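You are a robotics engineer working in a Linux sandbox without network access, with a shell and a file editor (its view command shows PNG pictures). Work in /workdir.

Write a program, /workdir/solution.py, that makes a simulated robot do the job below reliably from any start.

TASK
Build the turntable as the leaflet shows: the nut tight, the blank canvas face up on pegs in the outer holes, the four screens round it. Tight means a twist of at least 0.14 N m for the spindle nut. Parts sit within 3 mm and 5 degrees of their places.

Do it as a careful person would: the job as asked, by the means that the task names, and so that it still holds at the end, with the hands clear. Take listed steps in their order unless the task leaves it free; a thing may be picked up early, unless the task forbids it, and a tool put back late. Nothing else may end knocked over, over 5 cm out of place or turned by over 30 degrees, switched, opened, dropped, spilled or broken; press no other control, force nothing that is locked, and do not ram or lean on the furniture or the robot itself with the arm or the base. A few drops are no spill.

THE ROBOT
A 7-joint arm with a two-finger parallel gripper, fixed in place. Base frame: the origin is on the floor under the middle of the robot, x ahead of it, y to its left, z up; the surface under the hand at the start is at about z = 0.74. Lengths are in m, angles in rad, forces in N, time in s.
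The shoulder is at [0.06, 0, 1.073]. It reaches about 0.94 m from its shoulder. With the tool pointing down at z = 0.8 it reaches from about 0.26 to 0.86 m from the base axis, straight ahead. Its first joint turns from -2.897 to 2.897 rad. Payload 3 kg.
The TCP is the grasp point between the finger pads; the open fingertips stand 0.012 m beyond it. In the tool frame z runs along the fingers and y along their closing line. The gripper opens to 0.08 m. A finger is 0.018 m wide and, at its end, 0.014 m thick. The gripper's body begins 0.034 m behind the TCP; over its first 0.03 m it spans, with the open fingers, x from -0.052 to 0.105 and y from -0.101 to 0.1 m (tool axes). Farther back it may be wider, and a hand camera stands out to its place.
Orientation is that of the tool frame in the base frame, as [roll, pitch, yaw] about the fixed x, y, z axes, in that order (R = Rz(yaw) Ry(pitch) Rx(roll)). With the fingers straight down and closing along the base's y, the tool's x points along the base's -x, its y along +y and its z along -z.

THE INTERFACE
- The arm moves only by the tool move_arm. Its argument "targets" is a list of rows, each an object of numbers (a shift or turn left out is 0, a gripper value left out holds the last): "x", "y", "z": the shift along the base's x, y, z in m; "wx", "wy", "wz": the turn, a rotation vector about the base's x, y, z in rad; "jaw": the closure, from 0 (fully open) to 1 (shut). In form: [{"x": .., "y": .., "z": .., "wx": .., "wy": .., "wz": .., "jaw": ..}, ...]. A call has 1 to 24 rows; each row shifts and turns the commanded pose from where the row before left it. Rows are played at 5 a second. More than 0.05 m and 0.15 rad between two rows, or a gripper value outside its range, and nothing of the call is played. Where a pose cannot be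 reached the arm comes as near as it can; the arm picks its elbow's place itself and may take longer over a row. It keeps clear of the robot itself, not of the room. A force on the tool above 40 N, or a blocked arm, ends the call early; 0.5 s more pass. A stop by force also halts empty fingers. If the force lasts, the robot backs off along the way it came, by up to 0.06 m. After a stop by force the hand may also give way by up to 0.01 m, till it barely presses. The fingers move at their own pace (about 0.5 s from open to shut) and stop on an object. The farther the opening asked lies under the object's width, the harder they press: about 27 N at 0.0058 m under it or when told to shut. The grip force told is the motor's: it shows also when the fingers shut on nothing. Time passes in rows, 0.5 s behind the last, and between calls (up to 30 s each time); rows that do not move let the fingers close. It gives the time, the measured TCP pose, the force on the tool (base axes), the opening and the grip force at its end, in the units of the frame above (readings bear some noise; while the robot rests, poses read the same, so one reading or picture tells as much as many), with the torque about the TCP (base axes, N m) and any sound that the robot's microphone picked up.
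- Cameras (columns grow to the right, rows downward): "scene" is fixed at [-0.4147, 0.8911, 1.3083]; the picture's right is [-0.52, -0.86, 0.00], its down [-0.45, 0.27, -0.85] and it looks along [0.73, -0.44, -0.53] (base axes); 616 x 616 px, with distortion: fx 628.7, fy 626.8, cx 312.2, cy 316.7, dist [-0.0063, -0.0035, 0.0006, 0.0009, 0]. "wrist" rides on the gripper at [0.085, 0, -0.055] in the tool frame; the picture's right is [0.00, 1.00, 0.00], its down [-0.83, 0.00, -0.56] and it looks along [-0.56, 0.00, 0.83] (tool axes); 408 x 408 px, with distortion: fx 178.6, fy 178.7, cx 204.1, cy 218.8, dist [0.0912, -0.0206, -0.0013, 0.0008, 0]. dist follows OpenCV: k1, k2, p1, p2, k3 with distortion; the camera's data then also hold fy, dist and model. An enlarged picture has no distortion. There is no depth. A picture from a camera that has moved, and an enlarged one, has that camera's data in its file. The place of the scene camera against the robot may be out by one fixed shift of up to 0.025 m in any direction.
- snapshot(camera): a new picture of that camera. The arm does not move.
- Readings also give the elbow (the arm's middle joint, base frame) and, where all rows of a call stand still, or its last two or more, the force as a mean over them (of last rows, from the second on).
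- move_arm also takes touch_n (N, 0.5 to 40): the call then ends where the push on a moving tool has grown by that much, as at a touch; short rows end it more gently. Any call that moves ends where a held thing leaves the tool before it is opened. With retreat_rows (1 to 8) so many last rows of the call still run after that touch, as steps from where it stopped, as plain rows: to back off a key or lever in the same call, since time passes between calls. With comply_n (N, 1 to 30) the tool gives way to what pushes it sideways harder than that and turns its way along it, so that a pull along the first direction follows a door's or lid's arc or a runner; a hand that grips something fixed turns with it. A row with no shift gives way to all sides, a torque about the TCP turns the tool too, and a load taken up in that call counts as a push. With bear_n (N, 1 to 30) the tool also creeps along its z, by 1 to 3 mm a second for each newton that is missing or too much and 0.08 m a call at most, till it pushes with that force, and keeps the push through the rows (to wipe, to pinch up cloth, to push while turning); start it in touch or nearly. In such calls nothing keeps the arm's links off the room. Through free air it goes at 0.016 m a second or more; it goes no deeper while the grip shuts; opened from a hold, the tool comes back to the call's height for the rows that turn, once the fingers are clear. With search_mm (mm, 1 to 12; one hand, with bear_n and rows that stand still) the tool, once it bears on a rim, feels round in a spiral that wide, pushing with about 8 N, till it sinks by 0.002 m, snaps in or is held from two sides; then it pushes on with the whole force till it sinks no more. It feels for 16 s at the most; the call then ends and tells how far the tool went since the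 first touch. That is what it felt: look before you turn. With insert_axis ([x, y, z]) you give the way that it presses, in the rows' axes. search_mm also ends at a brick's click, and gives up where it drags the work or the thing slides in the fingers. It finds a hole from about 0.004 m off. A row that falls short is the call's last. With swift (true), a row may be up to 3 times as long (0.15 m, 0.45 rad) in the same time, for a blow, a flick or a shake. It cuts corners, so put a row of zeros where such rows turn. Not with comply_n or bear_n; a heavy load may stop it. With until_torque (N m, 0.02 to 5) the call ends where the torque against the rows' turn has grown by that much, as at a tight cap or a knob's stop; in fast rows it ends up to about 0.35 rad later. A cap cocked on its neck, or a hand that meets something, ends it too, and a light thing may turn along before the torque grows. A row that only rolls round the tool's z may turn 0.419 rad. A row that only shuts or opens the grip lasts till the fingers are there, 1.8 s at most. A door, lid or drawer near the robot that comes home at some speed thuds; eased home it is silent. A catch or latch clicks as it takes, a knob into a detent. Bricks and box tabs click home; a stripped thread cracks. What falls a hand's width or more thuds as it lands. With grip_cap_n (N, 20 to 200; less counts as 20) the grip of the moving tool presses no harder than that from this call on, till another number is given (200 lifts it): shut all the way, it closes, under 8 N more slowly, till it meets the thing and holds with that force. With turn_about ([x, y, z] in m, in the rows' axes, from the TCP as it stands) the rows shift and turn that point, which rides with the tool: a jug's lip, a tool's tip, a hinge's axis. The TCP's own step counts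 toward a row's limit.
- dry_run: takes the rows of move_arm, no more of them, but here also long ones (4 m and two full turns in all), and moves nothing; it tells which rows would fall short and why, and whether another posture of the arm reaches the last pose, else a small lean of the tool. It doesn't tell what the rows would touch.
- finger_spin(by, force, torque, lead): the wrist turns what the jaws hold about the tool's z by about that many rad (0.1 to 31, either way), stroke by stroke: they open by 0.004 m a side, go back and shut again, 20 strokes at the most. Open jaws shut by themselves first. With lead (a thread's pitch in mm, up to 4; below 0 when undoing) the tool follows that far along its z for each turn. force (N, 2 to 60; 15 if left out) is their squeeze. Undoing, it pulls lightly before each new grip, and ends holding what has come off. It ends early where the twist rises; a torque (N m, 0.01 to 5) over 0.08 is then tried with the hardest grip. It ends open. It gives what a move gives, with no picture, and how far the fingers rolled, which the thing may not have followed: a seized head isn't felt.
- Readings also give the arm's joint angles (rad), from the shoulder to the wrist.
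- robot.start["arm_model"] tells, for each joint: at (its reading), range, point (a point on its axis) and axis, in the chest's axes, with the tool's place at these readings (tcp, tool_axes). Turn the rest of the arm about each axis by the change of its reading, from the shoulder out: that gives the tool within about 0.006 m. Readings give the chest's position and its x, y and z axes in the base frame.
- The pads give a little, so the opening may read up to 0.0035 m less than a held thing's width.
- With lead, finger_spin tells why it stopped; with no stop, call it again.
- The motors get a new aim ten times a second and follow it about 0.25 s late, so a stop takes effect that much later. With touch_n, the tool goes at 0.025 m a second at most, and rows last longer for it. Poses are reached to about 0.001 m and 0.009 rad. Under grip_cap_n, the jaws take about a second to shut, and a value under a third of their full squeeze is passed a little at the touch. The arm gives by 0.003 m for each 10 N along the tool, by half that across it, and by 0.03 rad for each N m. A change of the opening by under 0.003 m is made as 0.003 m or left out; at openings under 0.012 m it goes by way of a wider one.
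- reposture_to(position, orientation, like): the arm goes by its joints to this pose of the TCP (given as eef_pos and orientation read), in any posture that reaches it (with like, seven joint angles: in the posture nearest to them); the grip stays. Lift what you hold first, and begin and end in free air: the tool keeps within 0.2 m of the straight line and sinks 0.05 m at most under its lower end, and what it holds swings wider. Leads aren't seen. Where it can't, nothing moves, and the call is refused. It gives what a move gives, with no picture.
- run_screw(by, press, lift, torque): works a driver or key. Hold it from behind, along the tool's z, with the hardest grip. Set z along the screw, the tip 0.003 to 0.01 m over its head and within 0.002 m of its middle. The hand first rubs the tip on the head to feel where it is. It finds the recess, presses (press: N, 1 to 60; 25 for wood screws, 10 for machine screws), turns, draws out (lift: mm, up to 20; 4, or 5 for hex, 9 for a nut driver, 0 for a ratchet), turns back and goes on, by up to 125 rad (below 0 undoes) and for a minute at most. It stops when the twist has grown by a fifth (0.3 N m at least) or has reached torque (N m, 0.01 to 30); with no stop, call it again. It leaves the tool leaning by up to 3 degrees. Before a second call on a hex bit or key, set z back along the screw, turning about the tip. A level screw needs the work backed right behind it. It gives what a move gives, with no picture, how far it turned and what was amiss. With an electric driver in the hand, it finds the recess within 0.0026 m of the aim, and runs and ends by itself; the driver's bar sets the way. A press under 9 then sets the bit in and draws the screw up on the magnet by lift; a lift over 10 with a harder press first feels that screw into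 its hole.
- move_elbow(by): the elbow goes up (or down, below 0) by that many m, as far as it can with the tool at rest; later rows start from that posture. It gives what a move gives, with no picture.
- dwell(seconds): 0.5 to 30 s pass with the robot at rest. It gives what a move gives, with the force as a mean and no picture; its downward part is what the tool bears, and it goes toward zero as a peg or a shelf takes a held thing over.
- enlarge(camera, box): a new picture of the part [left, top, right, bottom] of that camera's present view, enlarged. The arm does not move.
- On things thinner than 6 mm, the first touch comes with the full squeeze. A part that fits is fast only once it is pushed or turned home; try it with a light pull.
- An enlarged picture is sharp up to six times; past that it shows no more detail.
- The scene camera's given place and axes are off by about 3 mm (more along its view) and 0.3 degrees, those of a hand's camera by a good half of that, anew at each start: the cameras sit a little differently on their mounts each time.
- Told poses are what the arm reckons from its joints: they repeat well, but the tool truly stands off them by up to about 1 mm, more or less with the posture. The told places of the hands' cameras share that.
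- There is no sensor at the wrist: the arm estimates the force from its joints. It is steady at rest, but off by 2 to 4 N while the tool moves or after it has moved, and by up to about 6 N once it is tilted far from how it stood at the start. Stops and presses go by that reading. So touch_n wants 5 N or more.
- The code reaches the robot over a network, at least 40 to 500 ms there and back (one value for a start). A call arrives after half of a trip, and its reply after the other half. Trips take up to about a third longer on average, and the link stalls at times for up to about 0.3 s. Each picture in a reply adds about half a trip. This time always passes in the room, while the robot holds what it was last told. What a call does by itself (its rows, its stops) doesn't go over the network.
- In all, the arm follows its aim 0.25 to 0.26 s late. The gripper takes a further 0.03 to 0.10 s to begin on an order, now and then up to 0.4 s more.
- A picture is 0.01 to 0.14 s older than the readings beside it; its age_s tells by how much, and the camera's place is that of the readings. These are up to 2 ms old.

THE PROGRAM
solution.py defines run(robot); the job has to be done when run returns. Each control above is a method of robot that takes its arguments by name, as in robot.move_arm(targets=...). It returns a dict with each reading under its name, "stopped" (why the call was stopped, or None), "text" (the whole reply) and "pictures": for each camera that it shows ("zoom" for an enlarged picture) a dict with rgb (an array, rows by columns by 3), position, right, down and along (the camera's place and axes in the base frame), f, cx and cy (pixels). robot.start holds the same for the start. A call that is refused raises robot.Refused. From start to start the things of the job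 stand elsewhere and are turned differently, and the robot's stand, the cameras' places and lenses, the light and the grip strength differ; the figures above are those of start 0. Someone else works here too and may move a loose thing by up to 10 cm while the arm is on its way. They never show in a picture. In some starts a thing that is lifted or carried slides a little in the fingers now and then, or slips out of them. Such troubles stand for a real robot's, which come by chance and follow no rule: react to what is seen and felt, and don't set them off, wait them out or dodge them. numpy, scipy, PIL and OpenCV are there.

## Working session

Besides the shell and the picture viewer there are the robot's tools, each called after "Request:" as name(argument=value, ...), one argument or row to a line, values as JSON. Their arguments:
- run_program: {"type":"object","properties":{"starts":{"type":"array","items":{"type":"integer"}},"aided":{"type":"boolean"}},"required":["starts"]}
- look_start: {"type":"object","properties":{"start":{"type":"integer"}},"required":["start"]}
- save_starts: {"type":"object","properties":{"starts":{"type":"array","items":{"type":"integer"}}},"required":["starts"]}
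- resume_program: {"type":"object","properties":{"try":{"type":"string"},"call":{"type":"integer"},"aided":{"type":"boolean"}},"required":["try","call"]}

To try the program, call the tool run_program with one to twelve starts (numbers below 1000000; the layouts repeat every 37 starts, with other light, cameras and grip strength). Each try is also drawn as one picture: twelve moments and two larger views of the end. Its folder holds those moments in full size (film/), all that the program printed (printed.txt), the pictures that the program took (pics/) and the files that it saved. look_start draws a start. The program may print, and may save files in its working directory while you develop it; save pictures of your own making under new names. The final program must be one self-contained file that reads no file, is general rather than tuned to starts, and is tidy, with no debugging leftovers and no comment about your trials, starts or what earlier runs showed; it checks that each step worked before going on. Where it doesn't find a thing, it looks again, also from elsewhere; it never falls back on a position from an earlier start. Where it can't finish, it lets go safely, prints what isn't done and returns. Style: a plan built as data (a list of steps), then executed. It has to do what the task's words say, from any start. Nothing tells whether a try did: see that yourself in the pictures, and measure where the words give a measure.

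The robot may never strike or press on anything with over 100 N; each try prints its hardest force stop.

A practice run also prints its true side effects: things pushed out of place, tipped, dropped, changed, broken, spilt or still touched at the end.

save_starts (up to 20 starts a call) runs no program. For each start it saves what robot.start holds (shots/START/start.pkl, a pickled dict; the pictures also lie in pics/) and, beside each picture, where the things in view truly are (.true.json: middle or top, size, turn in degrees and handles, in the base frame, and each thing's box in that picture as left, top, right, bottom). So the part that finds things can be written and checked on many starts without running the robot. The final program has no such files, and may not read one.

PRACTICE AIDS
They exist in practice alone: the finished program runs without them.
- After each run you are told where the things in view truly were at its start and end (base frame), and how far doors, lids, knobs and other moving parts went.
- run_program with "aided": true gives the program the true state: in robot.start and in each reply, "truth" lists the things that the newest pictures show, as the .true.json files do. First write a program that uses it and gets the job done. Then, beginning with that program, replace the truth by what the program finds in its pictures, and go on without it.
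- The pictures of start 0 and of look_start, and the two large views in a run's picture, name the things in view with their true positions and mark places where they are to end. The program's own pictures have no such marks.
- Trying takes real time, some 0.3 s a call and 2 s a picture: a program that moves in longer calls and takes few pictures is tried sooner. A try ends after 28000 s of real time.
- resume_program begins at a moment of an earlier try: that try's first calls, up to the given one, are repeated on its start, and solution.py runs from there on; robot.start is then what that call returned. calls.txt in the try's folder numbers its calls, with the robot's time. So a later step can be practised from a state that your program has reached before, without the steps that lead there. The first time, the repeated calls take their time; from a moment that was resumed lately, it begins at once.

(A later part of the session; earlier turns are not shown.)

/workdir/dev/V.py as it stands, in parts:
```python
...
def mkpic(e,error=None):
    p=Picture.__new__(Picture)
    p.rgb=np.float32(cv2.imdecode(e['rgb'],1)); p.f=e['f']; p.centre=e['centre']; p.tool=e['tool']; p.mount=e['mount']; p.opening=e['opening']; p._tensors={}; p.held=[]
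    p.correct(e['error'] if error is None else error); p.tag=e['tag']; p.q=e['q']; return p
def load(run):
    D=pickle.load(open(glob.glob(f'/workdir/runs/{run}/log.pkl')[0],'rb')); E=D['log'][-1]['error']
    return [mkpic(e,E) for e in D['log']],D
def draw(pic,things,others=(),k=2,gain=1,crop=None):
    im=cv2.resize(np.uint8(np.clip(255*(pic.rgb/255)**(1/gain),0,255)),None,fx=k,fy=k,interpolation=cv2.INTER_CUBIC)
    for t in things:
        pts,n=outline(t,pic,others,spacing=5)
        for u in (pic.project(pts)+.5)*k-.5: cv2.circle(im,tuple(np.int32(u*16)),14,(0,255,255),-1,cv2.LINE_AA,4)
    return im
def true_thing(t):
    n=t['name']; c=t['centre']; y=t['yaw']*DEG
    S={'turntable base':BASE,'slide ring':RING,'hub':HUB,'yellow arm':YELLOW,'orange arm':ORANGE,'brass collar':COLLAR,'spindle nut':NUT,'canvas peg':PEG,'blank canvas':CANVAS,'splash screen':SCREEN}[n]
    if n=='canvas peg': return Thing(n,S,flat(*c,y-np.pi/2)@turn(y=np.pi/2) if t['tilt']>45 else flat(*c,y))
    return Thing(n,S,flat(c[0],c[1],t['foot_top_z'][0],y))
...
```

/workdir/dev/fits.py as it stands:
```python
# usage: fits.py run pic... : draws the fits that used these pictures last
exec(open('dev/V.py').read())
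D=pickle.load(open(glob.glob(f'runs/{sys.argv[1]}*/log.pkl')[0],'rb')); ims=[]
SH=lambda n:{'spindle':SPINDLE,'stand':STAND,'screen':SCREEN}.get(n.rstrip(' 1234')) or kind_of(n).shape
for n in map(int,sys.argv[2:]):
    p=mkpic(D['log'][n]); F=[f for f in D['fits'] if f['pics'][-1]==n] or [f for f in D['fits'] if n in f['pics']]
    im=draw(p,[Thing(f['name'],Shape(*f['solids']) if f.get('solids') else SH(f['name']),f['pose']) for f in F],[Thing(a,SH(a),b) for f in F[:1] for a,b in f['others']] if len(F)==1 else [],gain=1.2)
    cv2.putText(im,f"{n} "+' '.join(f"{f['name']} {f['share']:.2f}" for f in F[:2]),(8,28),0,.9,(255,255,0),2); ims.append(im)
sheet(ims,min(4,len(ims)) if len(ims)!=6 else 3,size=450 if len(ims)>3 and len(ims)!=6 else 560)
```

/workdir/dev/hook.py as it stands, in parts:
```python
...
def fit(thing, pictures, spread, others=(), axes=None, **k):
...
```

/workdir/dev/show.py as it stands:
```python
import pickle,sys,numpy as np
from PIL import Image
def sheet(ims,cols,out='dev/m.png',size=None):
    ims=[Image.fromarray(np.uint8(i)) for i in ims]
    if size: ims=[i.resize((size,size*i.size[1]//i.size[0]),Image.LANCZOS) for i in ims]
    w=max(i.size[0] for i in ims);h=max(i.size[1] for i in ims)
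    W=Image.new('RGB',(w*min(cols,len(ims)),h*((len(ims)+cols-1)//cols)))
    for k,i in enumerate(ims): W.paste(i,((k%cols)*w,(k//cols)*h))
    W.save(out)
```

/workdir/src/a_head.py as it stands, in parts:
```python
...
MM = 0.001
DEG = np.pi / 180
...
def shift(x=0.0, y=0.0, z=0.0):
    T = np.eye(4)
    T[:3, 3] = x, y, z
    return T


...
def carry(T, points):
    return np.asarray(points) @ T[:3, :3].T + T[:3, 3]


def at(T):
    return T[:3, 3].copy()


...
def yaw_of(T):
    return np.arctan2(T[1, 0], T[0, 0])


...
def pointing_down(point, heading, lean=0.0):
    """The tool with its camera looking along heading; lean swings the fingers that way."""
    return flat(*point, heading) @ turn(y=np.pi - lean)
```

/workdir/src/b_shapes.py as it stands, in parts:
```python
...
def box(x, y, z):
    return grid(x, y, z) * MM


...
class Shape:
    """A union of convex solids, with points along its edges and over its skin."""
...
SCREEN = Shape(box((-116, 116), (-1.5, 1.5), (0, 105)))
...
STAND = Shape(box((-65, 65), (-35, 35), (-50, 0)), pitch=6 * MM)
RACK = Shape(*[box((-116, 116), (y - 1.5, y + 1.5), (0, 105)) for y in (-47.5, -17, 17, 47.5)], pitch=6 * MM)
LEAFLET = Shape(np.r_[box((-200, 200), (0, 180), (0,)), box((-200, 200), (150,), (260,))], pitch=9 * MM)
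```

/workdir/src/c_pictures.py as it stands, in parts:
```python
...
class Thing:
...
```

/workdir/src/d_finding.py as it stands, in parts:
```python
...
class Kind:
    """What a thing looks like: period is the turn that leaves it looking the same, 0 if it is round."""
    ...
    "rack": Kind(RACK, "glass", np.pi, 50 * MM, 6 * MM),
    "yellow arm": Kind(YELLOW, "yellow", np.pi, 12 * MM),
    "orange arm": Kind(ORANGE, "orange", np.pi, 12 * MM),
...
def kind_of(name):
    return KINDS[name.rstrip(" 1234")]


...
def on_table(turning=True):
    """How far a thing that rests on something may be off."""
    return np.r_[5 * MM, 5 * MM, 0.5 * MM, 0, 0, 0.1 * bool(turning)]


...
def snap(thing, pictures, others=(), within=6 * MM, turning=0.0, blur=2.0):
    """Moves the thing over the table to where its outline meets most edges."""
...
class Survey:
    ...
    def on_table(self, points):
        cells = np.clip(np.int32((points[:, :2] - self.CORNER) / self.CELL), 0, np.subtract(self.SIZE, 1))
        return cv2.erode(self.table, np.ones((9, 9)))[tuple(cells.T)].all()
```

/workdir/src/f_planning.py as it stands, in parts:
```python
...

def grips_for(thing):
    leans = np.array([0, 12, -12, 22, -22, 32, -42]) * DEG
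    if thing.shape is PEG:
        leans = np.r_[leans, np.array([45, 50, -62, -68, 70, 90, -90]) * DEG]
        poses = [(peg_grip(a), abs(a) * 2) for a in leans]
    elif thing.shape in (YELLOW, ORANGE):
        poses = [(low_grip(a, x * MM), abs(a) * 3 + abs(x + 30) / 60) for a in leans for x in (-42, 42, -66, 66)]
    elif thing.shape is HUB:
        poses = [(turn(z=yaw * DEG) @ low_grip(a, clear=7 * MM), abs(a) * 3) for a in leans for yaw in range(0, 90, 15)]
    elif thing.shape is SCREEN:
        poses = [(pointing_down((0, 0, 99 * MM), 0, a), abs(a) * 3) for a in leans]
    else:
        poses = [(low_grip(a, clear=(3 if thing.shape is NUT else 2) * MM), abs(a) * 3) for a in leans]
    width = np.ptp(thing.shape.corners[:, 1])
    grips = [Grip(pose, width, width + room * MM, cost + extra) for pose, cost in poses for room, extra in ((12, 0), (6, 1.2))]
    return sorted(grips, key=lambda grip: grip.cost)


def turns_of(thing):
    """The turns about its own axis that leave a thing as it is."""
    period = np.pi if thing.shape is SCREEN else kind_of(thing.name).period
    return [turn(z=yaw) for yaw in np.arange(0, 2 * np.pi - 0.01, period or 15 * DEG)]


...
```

```bash
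cd /workdir && cat runs/021_start20/trace.txt && python dev/fits.py 021_start20 0 1 2 4 5 6 && ls runs/021_start20 runs/021_start20/film
```

```text
 699.8 c5 take_canvas canvas p0 sh 0.88 d [-0.4 -0.4  0.3] [0.  0.  0.1] at [0.1077 0.5959 0.7889] | true-est [0.3 0.1 0.6] tilt 0
 701.8 c7 take_canvas canvas p1 sh 0.86 d [ 0.1 -0.   0.2] [-0.  0. -0.] at [0.1078 0.5959 0.7891] | true-est [0.2 0.1 0.4] tilt 0
 715.1 c12 take_canvas w 0.0116 F 40.9
 720.3 c16 see_load canvas p2 sh 0.83 d [2.2 0.1 1.1] [0.  4.9 0.2] at [0.2753 0.4013 0.8924] | true-est [-0.3  3.8  0.7] tilt 21
 720.3 c17 aim orange arm p3 sh 0.70 d [ 0.1  1.1 -0.4] [-0.  -0.   0.1] at [0.2721 0.4041 0.78  ] | true-est [-0.1 -0.1  0. ] tilt 0
 722.6 c19 see_load canvas p4 sh 0.71 d [-1.3  0.  -5.1] [-0.  -0.5  0. ] at [0.2737 0.4087 0.8622] | true-est [ 2.2 -0.6 -0.2] tilt 21
 722.6 c20 aim orange arm p5 sh 0.68 d [ 0.1 -0.1 -0.5] [ 0. -0.  0.] at [0.2722 0.404  0.7794] | true-est [-0.2  0.   0.6] tilt 0
 728.9 c24 lower left 0.2
 737.5 c28 confirm canvas p6 sh 0.73 d [-0.4  2.   0.6] [-0.8 -0.4  2.5] at [0.2722 0.406  0.814 ] | true-est [ 2.8 -2.2 -0.5] tilt 0
 747.8 c40 cpu 1.549274859
runs/021_start20:
calls.txt
film
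film.png
log.pkl
pics
printed.txt
solution.py
trace.txt

runs/021_start20/film:
00_692s.png
01_692s.png
02_692s.png
03_729s.png
04_729s.png
05_729s.png
06_729s.png
07_729s.png
08_729s.png
09_749s.png
10_749s.png
11_749s.png
```

View /workdir/dev/m.png

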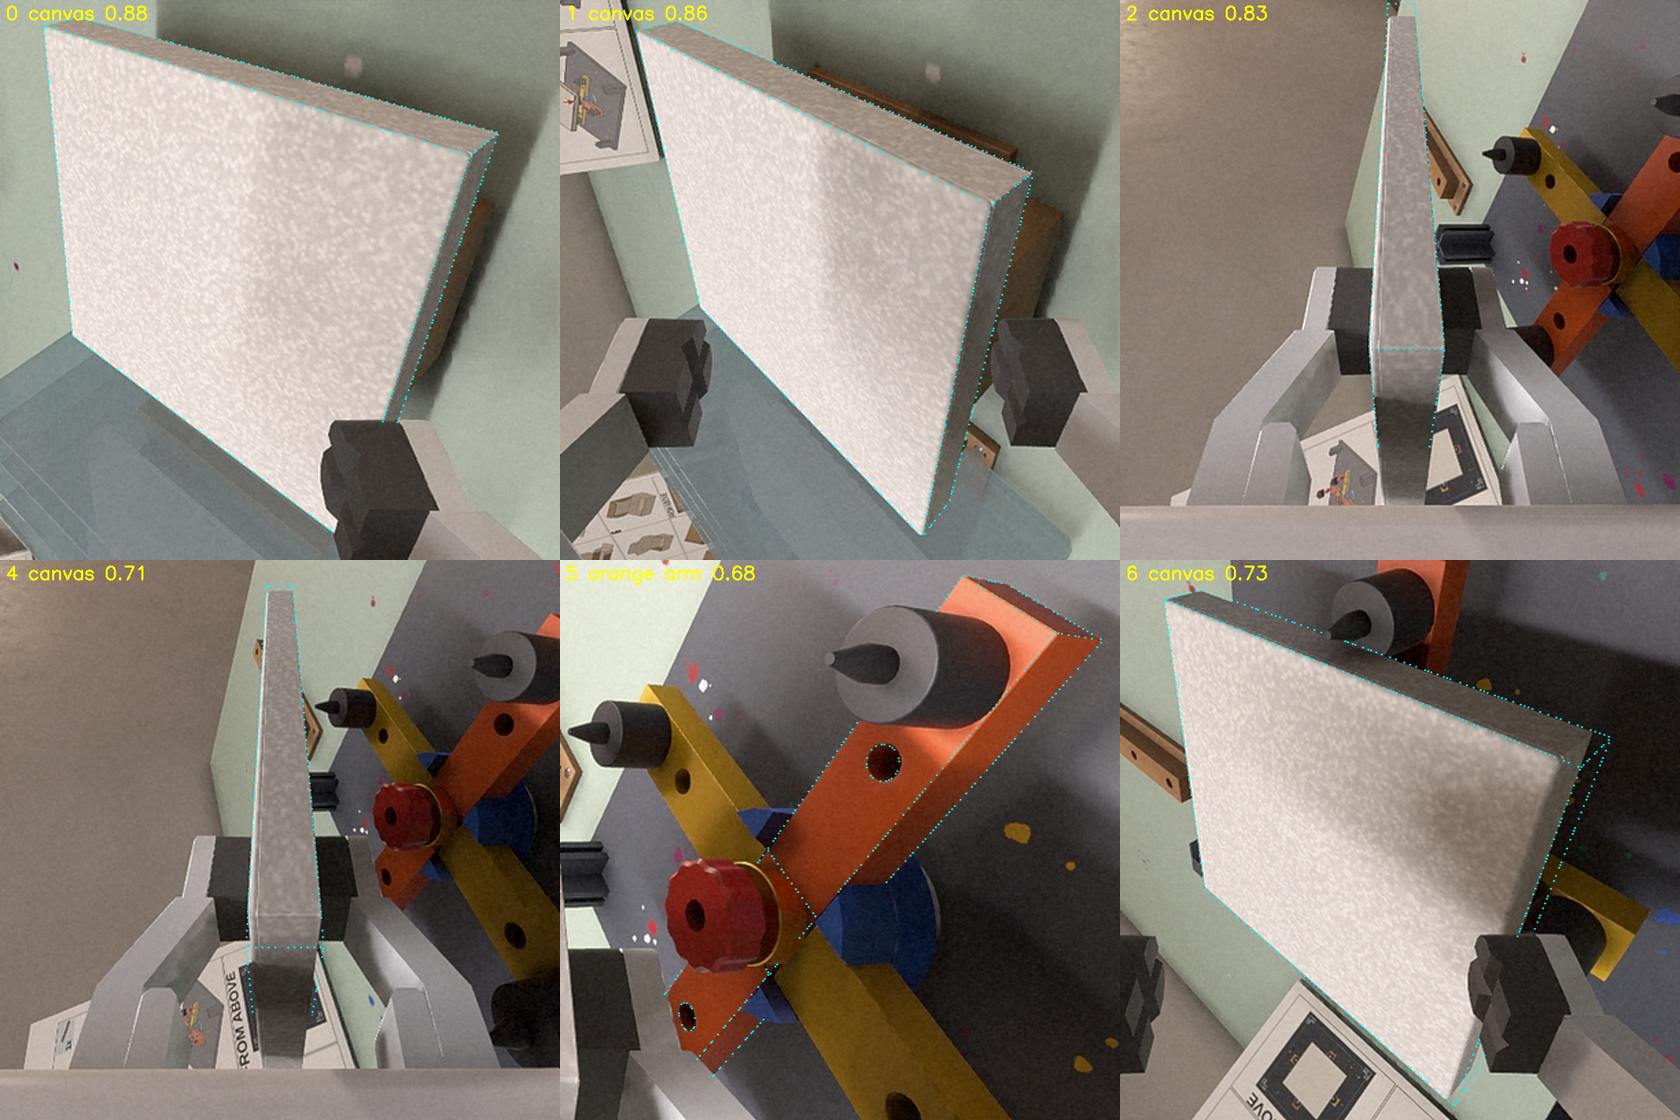

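```bash
cd /workdir && cat > /tmp/v.py <<'E'
exec(open('dev/V.py').read())
D=pickle.load(open('runs/021_start20/log.pkl','rb'))
ims=[]
for n in (6,):
    p=mkpic(D['log'][n]); tr=[t for t in D['log'][n]['truth'] if 'blank' in t['name']][0]; print(tr)
    ims.append(draw(p,[],gain=1.8)); ims.append(draw(p,[true_thing(tr)],gain=1.8))
sheet(ims,2,size=800)
E
python /tmp/v.py; cat runs/021_start20/printed.txt | head -50; tail -22 runs/021_start20/calls.txt | cut -c1-200
```

```text
{'name': 'blank canvas', 'centre': [0.275, 0.404, 0.822], 'size': [0.15, 0.15, 0.017], 'yaw': -133.0, 'tilt': 0, 'foot_top_z': [0.814, 0.831]}
420 722.8 s enlarge
421 723.2 s enlarge
422 724.6 s move_arm
423 725.8 s move_arm
424 727.0 s move_arm
425 728.9 s move_arm
426 733.9 s move_arm
427 735.9 s move_arm
428 737.5 s move_arm
429 737.7 s enlarge
430 740.4 s reposture_to
431 741.4 s move_arm
432 741.6 s enlarge
433 742.0 s enlarge
434 743.7 s reposture_to
435 744.7 s move_arm
436 745.0 s enlarge
437 745.4 s enlarge
438 746.8 s reposture_to
439 747.8 s move_arm
440 748.0 s enlarge
441 748.4 s enlarge
```

View /workdir/dev/m.png

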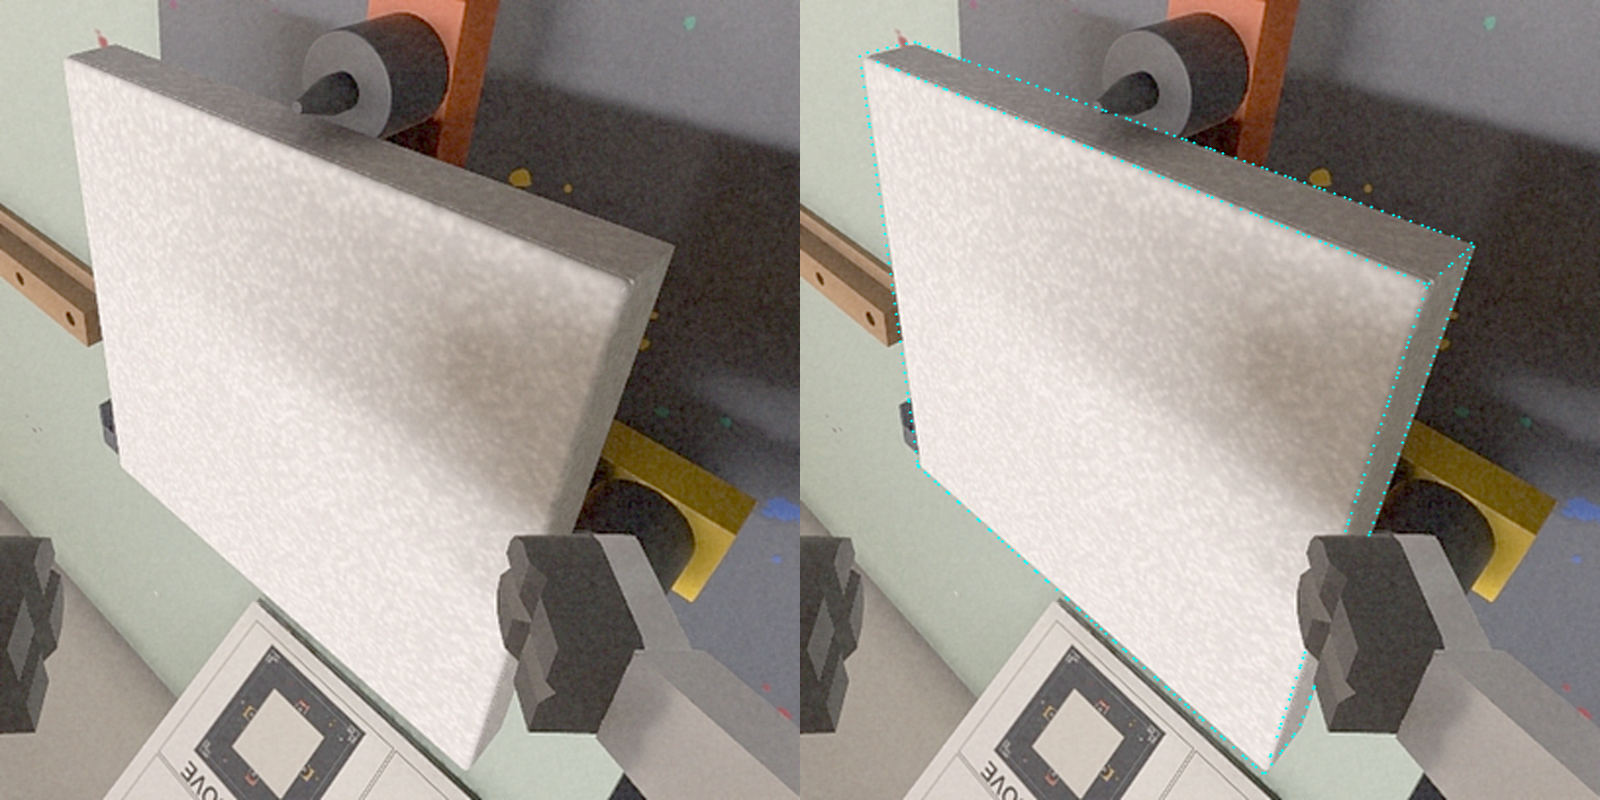

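```bash
cd /workdir && cat > /tmp/v.py <<'E'
exec(open('dev/V.py').read())
D=pickle.load(open('runs/021_start20/log.pkl','rb'))
ims=[]
for n in range(7,13):
    p=mkpic(D['log'][n]); 
    ims.append(draw(p,[],gain=1.2))
for t in D['log'][12]['truth']:
    if 'screen' in t['name'] or 'rack' in t['name']: print(t)
sheet(ims,3,size=600)
E
python /tmp/v.py; python - <<'E'
import json
for s in range(37):
    T=json.load(open(f'/workdir/shots/{s}/pics/000_scene.true.json'))['things']
    print(s,[(t['centre'][:2],t['yaw'],t['tilt']) for t in T if 'screen' in t['name']][::3], [(t['centre'][:2],t['yaw']) for t in T if 'base' in t['name']])
E
```

```text
{'name': 'splash screen', 'centre': [-0.043, 0.747, 0.799], 'size': [0.232, 0.003, 0.105], 'yaw': 45.0, 'tilt': 1, 'foot_top_z': [0.746, 0.851]}
{'name': 'splash screen', 'centre': [-0.02, 0.725, 0.799], 'size': [0.232, 0.003, 0.105], 'yaw': 45.0, 'tilt': 1, 'foot_top_z': [0.746, 0.851]}
{'name': 'splash screen', 'centre': [0.004, 0.701, 0.799], 'size': [0.232, 0.003, 0.105], 'yaw': 45.0, 'tilt': 1, 'foot_top_z': [0.746, 0.851]}
{'name': 'splash screen', 'centre': [0.025, 0.68, 0.799], 'size': [0.232, 0.003, 0.105], 'yaw': 45.0, 'tilt': 1, 'foot_top_z': [0.746, 0.851]}
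0 [([0.028, 0.747], 45.0, 1), ([0.095, 0.68], 45.0, 1)] [([0.369, 0.457], -46.0)]
1 [([-0.043, 0.818], 45.0, 1), ([0.025, 0.75], 45.0, 1)] [([0.28, 0.485], -45.0)]
2 [([0.134, 0.783], 45.0, 1), ([0.202, 0.715], 45.0, 1)] [([0.458, 0.461], -46.0)]
3 [([-0.008, 0.783], 45.0, 1), ([0.06, 0.715], 45.0, 1)] [([0.343, 0.47], -42.0)]
4 [([0.598, 0.559], 0.0, 1), ([0.598, 0.463], 0.0, 1)] [([0.632, 0.078], -178.0)]
5 [([0.028, 0.747], 45.0, 1), ([0.095, 0.68], 45.0, 1)] [([0.356, 0.426], -45.0)]
6 [([0.098, 0.747], 45.0, 1), ([0.166, 0.68], 45.0, 1)] [([0.384, 0.401], -45.0)]
7 [([0.028, 0.747], 45.0, 1), ([0.095, 0.68], 45.0, 1)] [([0.361, 0.401], -44.0)]
8 [([0.028, 0.747], 45.0, 1), ([0.095, 0.68], 45.0, 1)] [([0.336, 0.42], -43.0)]
9 [([0.498, 0.609], 0.0, 1), ([0.498, 0.513], 0.0, 1)] [([0.538, 0.147], 88.0)]
10 [([-0.008, 0.783], 45.0, 1), ([0.06, 0.715], 45.0, 1)] [([0.351, 0.509], -46.0)]
11 [([-0.043, 0.818], 45.0, 1), ([0.025, 0.75], 45.0, 1)] [([0.274, 0.495], -42.0)]
12 [([-0.043, 0.818], 45.0, 1), ([0.025, 0.75], 45.0, 1)] [([0.285, 0.497], -45.0)]
13 [([-0.008, 0.712], 45.0, 1), ([0.06, 0.644], 45.0, 1)] [([0.292, 0.367], -50.0)]
14 [([-0.043, 0.818], 45.0, 1), ([0.025, 0.75], 45.0, 1)] [([0.288, 0.518], 135.0)]
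15 [([0.063, 0.853], 45.0, 1), ([0.131, 0.786], 45.0, 1)] [([0.418, 0.549], -43.0)]
16 [([0.063, 0.712], 45.0, 1), ([0.131, 0.644], 45.0, 1)] [([0.401, 0.372], -47.0)]
17 [([-0.008, 0.712], 45.0, 1), ([0.06, 0.644], 45.0, 1)] [([0.32, 0.391], -45.0)]
18 [([-0.043, 0.818], 45.0, 1), ([0.025, 0.75], 45.0, 1)] [([0.254, 0.478], -46.0)]
19 [([-0.043, 0.747], 45.0, 1), ([0.025, 0.68], 45.0, 1)] [([0.27, 0.395], 139.0)]
20 [([-0.043, 0.747], 45.0, 1), ([0.025, 0.68], 45.0, 1)] [([0.273, 0.405], -45.0)]
21 [([0.028, 0.818], 45.0, 1), ([0.095, 0.75], 45.0, 1)] [([0.382, 0.532], -47.0)]
22 [([0.028, 0.747], 45.0, 1), ([0.095, 0.68], 45.0, 1)] [([0.386, 0.441], -41.0)]
23 [([0.548, 0.659], 0.0, 1), ([0.548, 0.563], 0.0, 1)] [([0.553, 0.2], -90.0)]
24 [([0.498, 0.459], 0.0, 1), ([0.498, 0.363], 0.0, 1)] [([0.51, 0.006], -89.0)]
25 [([-0.043, 0.818], 45.0, 1), ([0.025, 0.75], 45.0, 1)] [([0.285, 0.497], -45.0)]
26 [([0.063, 0.783], 45.0, 1), ([0.131, 0.715], 45.0, 1)] [([0.391, 0.462], -45.0)]
27 [([0.063, 0.712], 45.0, 1), ([0.131, 0.644], 45.0, 1)] [([0.374, 0.389], -45.0)]
28 [([0.028, 0.818], 45.0, 1), ([0.095, 0.75], 45.0, 1)] [([0.323, 0.474], -42.0)]
29 [([-0.008, 0.783], 45.0, 1), ([0.06, 0.715], 45.0, 1)] [([0.302, 0.427], 44.0)]
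30 [([0.028, 0.818], 45.0, 1), ([0.095, 0.75], 45.0, 1)] [([0.365, 0.505], -43.0)]
31 [([0.648, 0.459], 0.0, 1), ([0.648, 0.363], 0.0, 1)] [([0.635, -0.025], 0.0)]
32 [([0.063, 0.712], 45.0, 1), ([0.131, 0.644], 45.0, 1)] [([0.413, 0.431], -136.0)]
33 [([-0.008, 0.783], 45.0, 1), ([0.06, 0.715], 45.0, 1)] [([0.309, 0.463], -47.0)]
34 [([-0.008, 0.783], 45.0, 1), ([0.06, 0.715], 45.0, 1)] [([0.321, 0.479], 134.0)]
35 [([-0.043, 0.747], 45.0, 1), ([0.025, 0.68], 45.0, 1)] [([0.285, 0.426], -45.0)]
36 [([0.028, 0.747], 45.0, 1), ([0.095, 0.68], 45.0, 1)] [([0.337, 0.397], -48.0)]
```

View /workdir/dev/m.png

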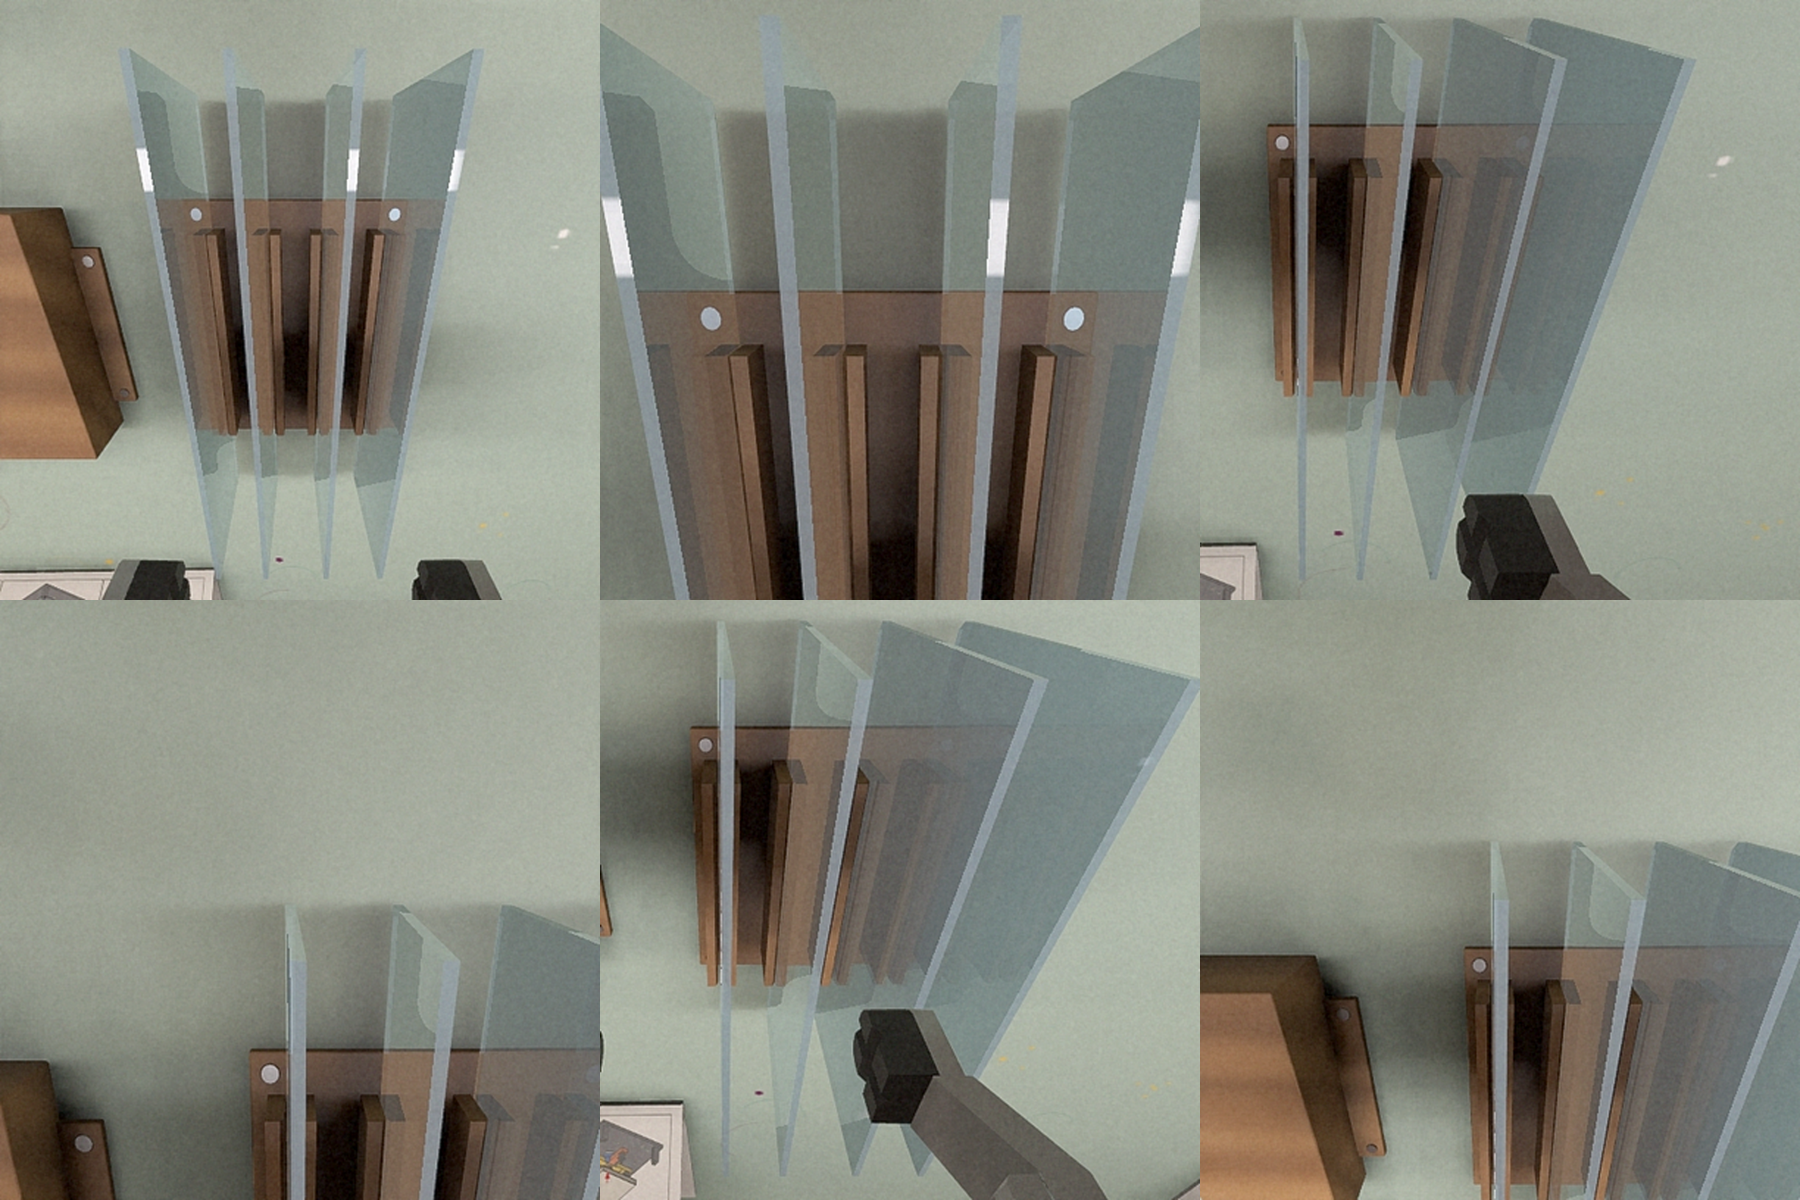

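```bash
cd /workdir && cat > /tmp/v.py <<'E'
exec(open('dev/V.py').read())
D=pickle.load(open('runs/021_start20/log.pkl','rb'))
P=[mkpic(D['log'][n]) for n in (7,8,9,11)]
rack=Thing('rack',RACK,dict(D['things'])['rack']); print(at(rack.pose),yaw_of(rack.pose)/DEG)
print(snap(rack,P[:1],(),.04,6*DEG,3), fit(rack,P,on_table()), at(rack.pose),yaw_of(rack.pose)/DEG)
def wood(L,H,PL,PW,g=2.3,t=5):
    return Shape(box((-PL,PL),(-PW,PW),(-6,0)),*[box((-L,L),(y+s*g,y+s*(g+t)),(0,H)) for y in (-48,-16,16,48) for s in (-1,1)])
W=Thing('w',wood(50,25,65,62),rack.pose)
ims=[draw(p,[W],gain=1.2) for p in P[:2]]+[draw(p,[W],gain=1.2) for p in P[2:]]
sheet(ims,2,size=800)
E
python /tmp/v.py
```

```text
[-0.0092  0.7143  0.7457] 44.8396335474423
0.6941379484565728 0.45875543 [-0.0075  0.7156  0.7455] 44.87365999998368
```

View /workdir/dev/m.png

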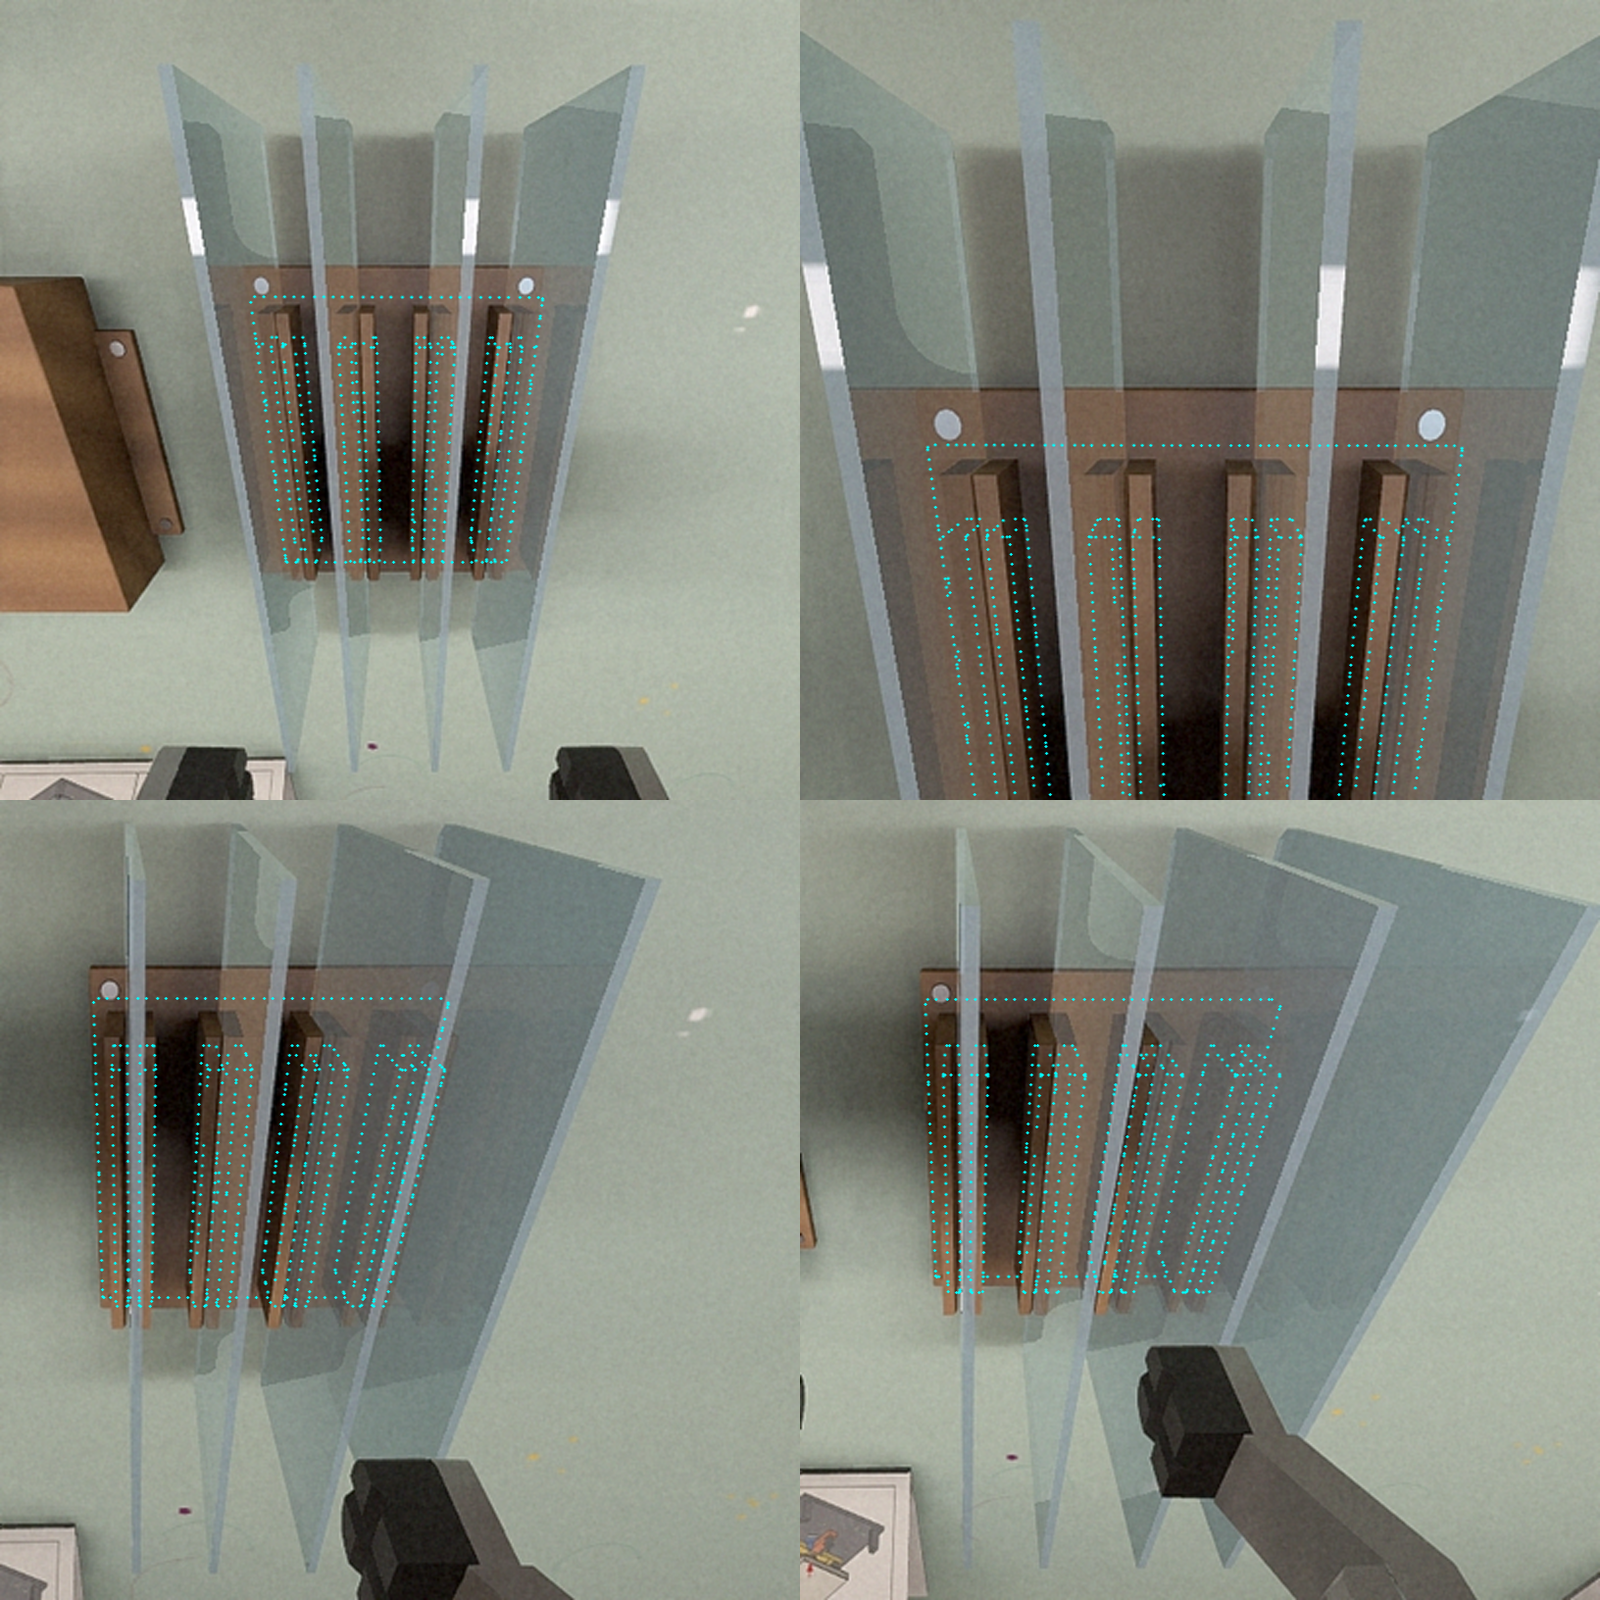

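```bash
cd /workdir && cat dev/t_plan.py && python - <<'E'
import re
def sub(f,a,b):
    s=open(f).read(); assert s.count(a)==1,(f,a,s.count(a)); open(f,'w').write(s.replace(a,b))
sub('src/b_shapes.py','''RACK = Shape(*[box((-116, 116), (y - 1.5, y + 1.5), (0, 105)) for y in (-47.5, -17, 17, 47.5)], pitch=6 * MM)
''','''RACK_SLOTS = [shift(y=y * MM) for y in (-48, -16, 16, 48)]
RACK = Shape(*[carry(slot, SCREEN.corners) for slot in RACK_SLOTS], pitch=6 * MM)
BARE_RACK = Shape(box((-75, 75), (-63, 63), (-6, 0)), box((-61, 61), (-56, 56), (0, 28)), pitch=6 * MM)
''')
sub('src/d_finding.py','''    "yellow arm": Kind(''','''    "screen": Kind(SCREEN, "glass", np.pi, 50 * MM, 6 * MM),
    "yellow arm": Kind(''')
sub('src/f_planning.py','''def grips_for(thing):''','''def screen_grip(lean):
    """Off the middle of the top edge, so far that the camera looks down past the screen's end."""
    return pointing_down(np.array([101 * np.cos(33 * DEG - lean) - 131, 0, 95]) * MM, 0, lean)


def grips_for(thing):''')
sub('src/f_planning.py','''[(pointing_down((0, 0, 99 * MM), 0, a), abs(a) * 3) for a in leans]''','''[(screen_grip(a), abs(a) * 3) for a in np.array([0, 8, -8, 16, -16]) * DEG]''')
sub('src/f_planning.py','''np.pi if thing.shape is SCREEN else kind_of(thing.name).period''','''kind_of(thing.name).period''')
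E
python - <<'E'
exec(open('/workdir/dev/V.py').read())
for a in (-16,0,16):
    g=screen_grip(a*DEG); print(a,at(g),carry(g,(.085,0,-.055)),carry(g,(-.053,0,-.034)),carry(g,(.103,0,-.044)))
E
```

```text
exec(open('dev/V.py').read())
NM={'turntable base':'base','blank canvas':'canvas','spindle nut':'nut','brass collar':'collar','canvas peg':'peg','splash screen':'screen'}
def world(s):
    st=pickle.load(open(f'shots/{s}/start.pkl','rb')); T=truths(s); W={}; n={}
    for t in T:
        t.name=NM.get(t.name,t.name)
        if t.name in('peg','screen'): n[t.name]=n.get(t.name,0)+1; t.name+=f' {n[t.name]}'
        W[t.name]=t
    cv=W['canvas']; ty=0 if abs(wrap(yaw_of(cv.pose),np.pi/2))<.3 else np.pi/4
    F=flat(*at(cv.pose)[:2],TABLE,ty); cv.pose=F@shift(z=.05)
    W['holder']=Thing('holder',HOLDER,F@flat(.11,-.555,0,np.pi/2)); W['stand']=Thing('stand',STAND,cv.pose)
    W['leaflet']=Thing('leaflet',LEAFLET,F@flat(.245,-.24,0,-np.pi/2))
    if os.path.exists(f'/tmp/known{s}.pkl'):
        K=pickle.load(open(f'/tmp/known{s}.pkl','rb')); W['leaflet'].pose=dict(K)['leaflet']
        for t in W.values():
            if t.shape is PEG and lies(t):
                p=min((p for n_,p in K if n_=='peg'),key=lambda p:np.linalg.norm(at(p)-at(t.pose)))
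                if p[:3,2]@t.pose[:3,2]<0: t.pose=t.pose@turn(y=np.pi)
    W['base'].pose=moved_to(W['base'].pose,(*at(W['base'].pose)[:2],TABLE))
    W['spindle']=Thing('spindle',SPINDLE,W['base'].pose)
    return st,W
if __name__=='__main__':
  for s in map(int,sys.argv[1:]):
    st,W=world(s); ch=Chain(st); q=np.array(st['joint angles']); B=W['base'].pose; out=[]; t0=time.time()
    holes=[B@turn(z=k*np.pi/2)@shift(.08,0,.064) for k in range(4)]
    sides=[B@turn(z=k*np.pi/2)@shift(0,.1242,.014) for k in range(4)]
    pegs=sorted([n for n in W if n.startswith('peg')],key=lambda n:not lies(W[n]))
    for name,goals in [('slide ring',[B@shift(z=.034)]),('hub',[B@shift(z=.026)]),('yellow arm',[B@flat(0,0,.04,a) for a in (0,np.pi/2)]),('orange arm',None),('collar',[B@shift(z=.054)]),('nut',[B@shift(z=.064)])]+[(n,holes) for n in pegs]+[(f'screen {k}',sides) for k in (1,2,3,4)]:
        if goals is None: goals=[W['yellow arm'].pose@turn(z=np.pi/2)]
        if name=='screen 1': W['canvas'].pose=B@shift(z=.074)
        t=W[name]; R=Room(ch,[x for x in W.values() if x is not t]); g=grips_for(t)
        if name=='nut': g=[x for x in g if x.pose[2,2]<-.9999]
        r=R.transfer(t,goals,q,g); sl=np.linalg.norm(R.way_out(t))*1e3
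        nm=name[:3]+('L' if lies(t) else '')
        if r is None: out.append(f'{nm} NONE(r={np.linalg.norm(at(t.pose)[:2]-ch.shoulder[:2]):.2f})'); k=0
        else:
            grip,take,put=r; k=put.goal; q=put.posture
            lean=np.arctan2(-grip.pose[2,0],-grip.pose[2,2])/DEG
            if abs(lean)>1 or take.cost>2.5 or sl or (grip.opening-grip.width<.01 and name[:3]!='scr'): out.append(f'{nm} {lean:.0f}d{"n" if grip.opening-grip.width<.01 else ""} {take.cost:.1f}/{put.cost:.1f}'+(f' slide{sl:.0f}' if sl else ''))
        t.pose=goals[k]@(shift(z=-.02) if name=='slide ring' else np.eye(4))
        if len(goals)>2 or name[:3] in('peg','scr'): goals.pop(k)
    print(s,f'{time.time()-t0:.0f}s',' | '.join(out),flush=True)
-16 [-0.0647  0.      0.095 ] [-0.1313  0.      0.1713] [-0.0044  0.      0.1131] [-0.1516  0.      0.1657]
0 [-0.0463  0.      0.095 ] [-0.1313  0.      0.15  ] [0.0067 0.     0.129 ] [-0.1493  0.      0.139 ]
16 [-0.0344  0.      0.095 ] [-0.1313  0.      0.1244] [0.0072 0.     0.1423] [-0.1456  0.      0.1089]
```

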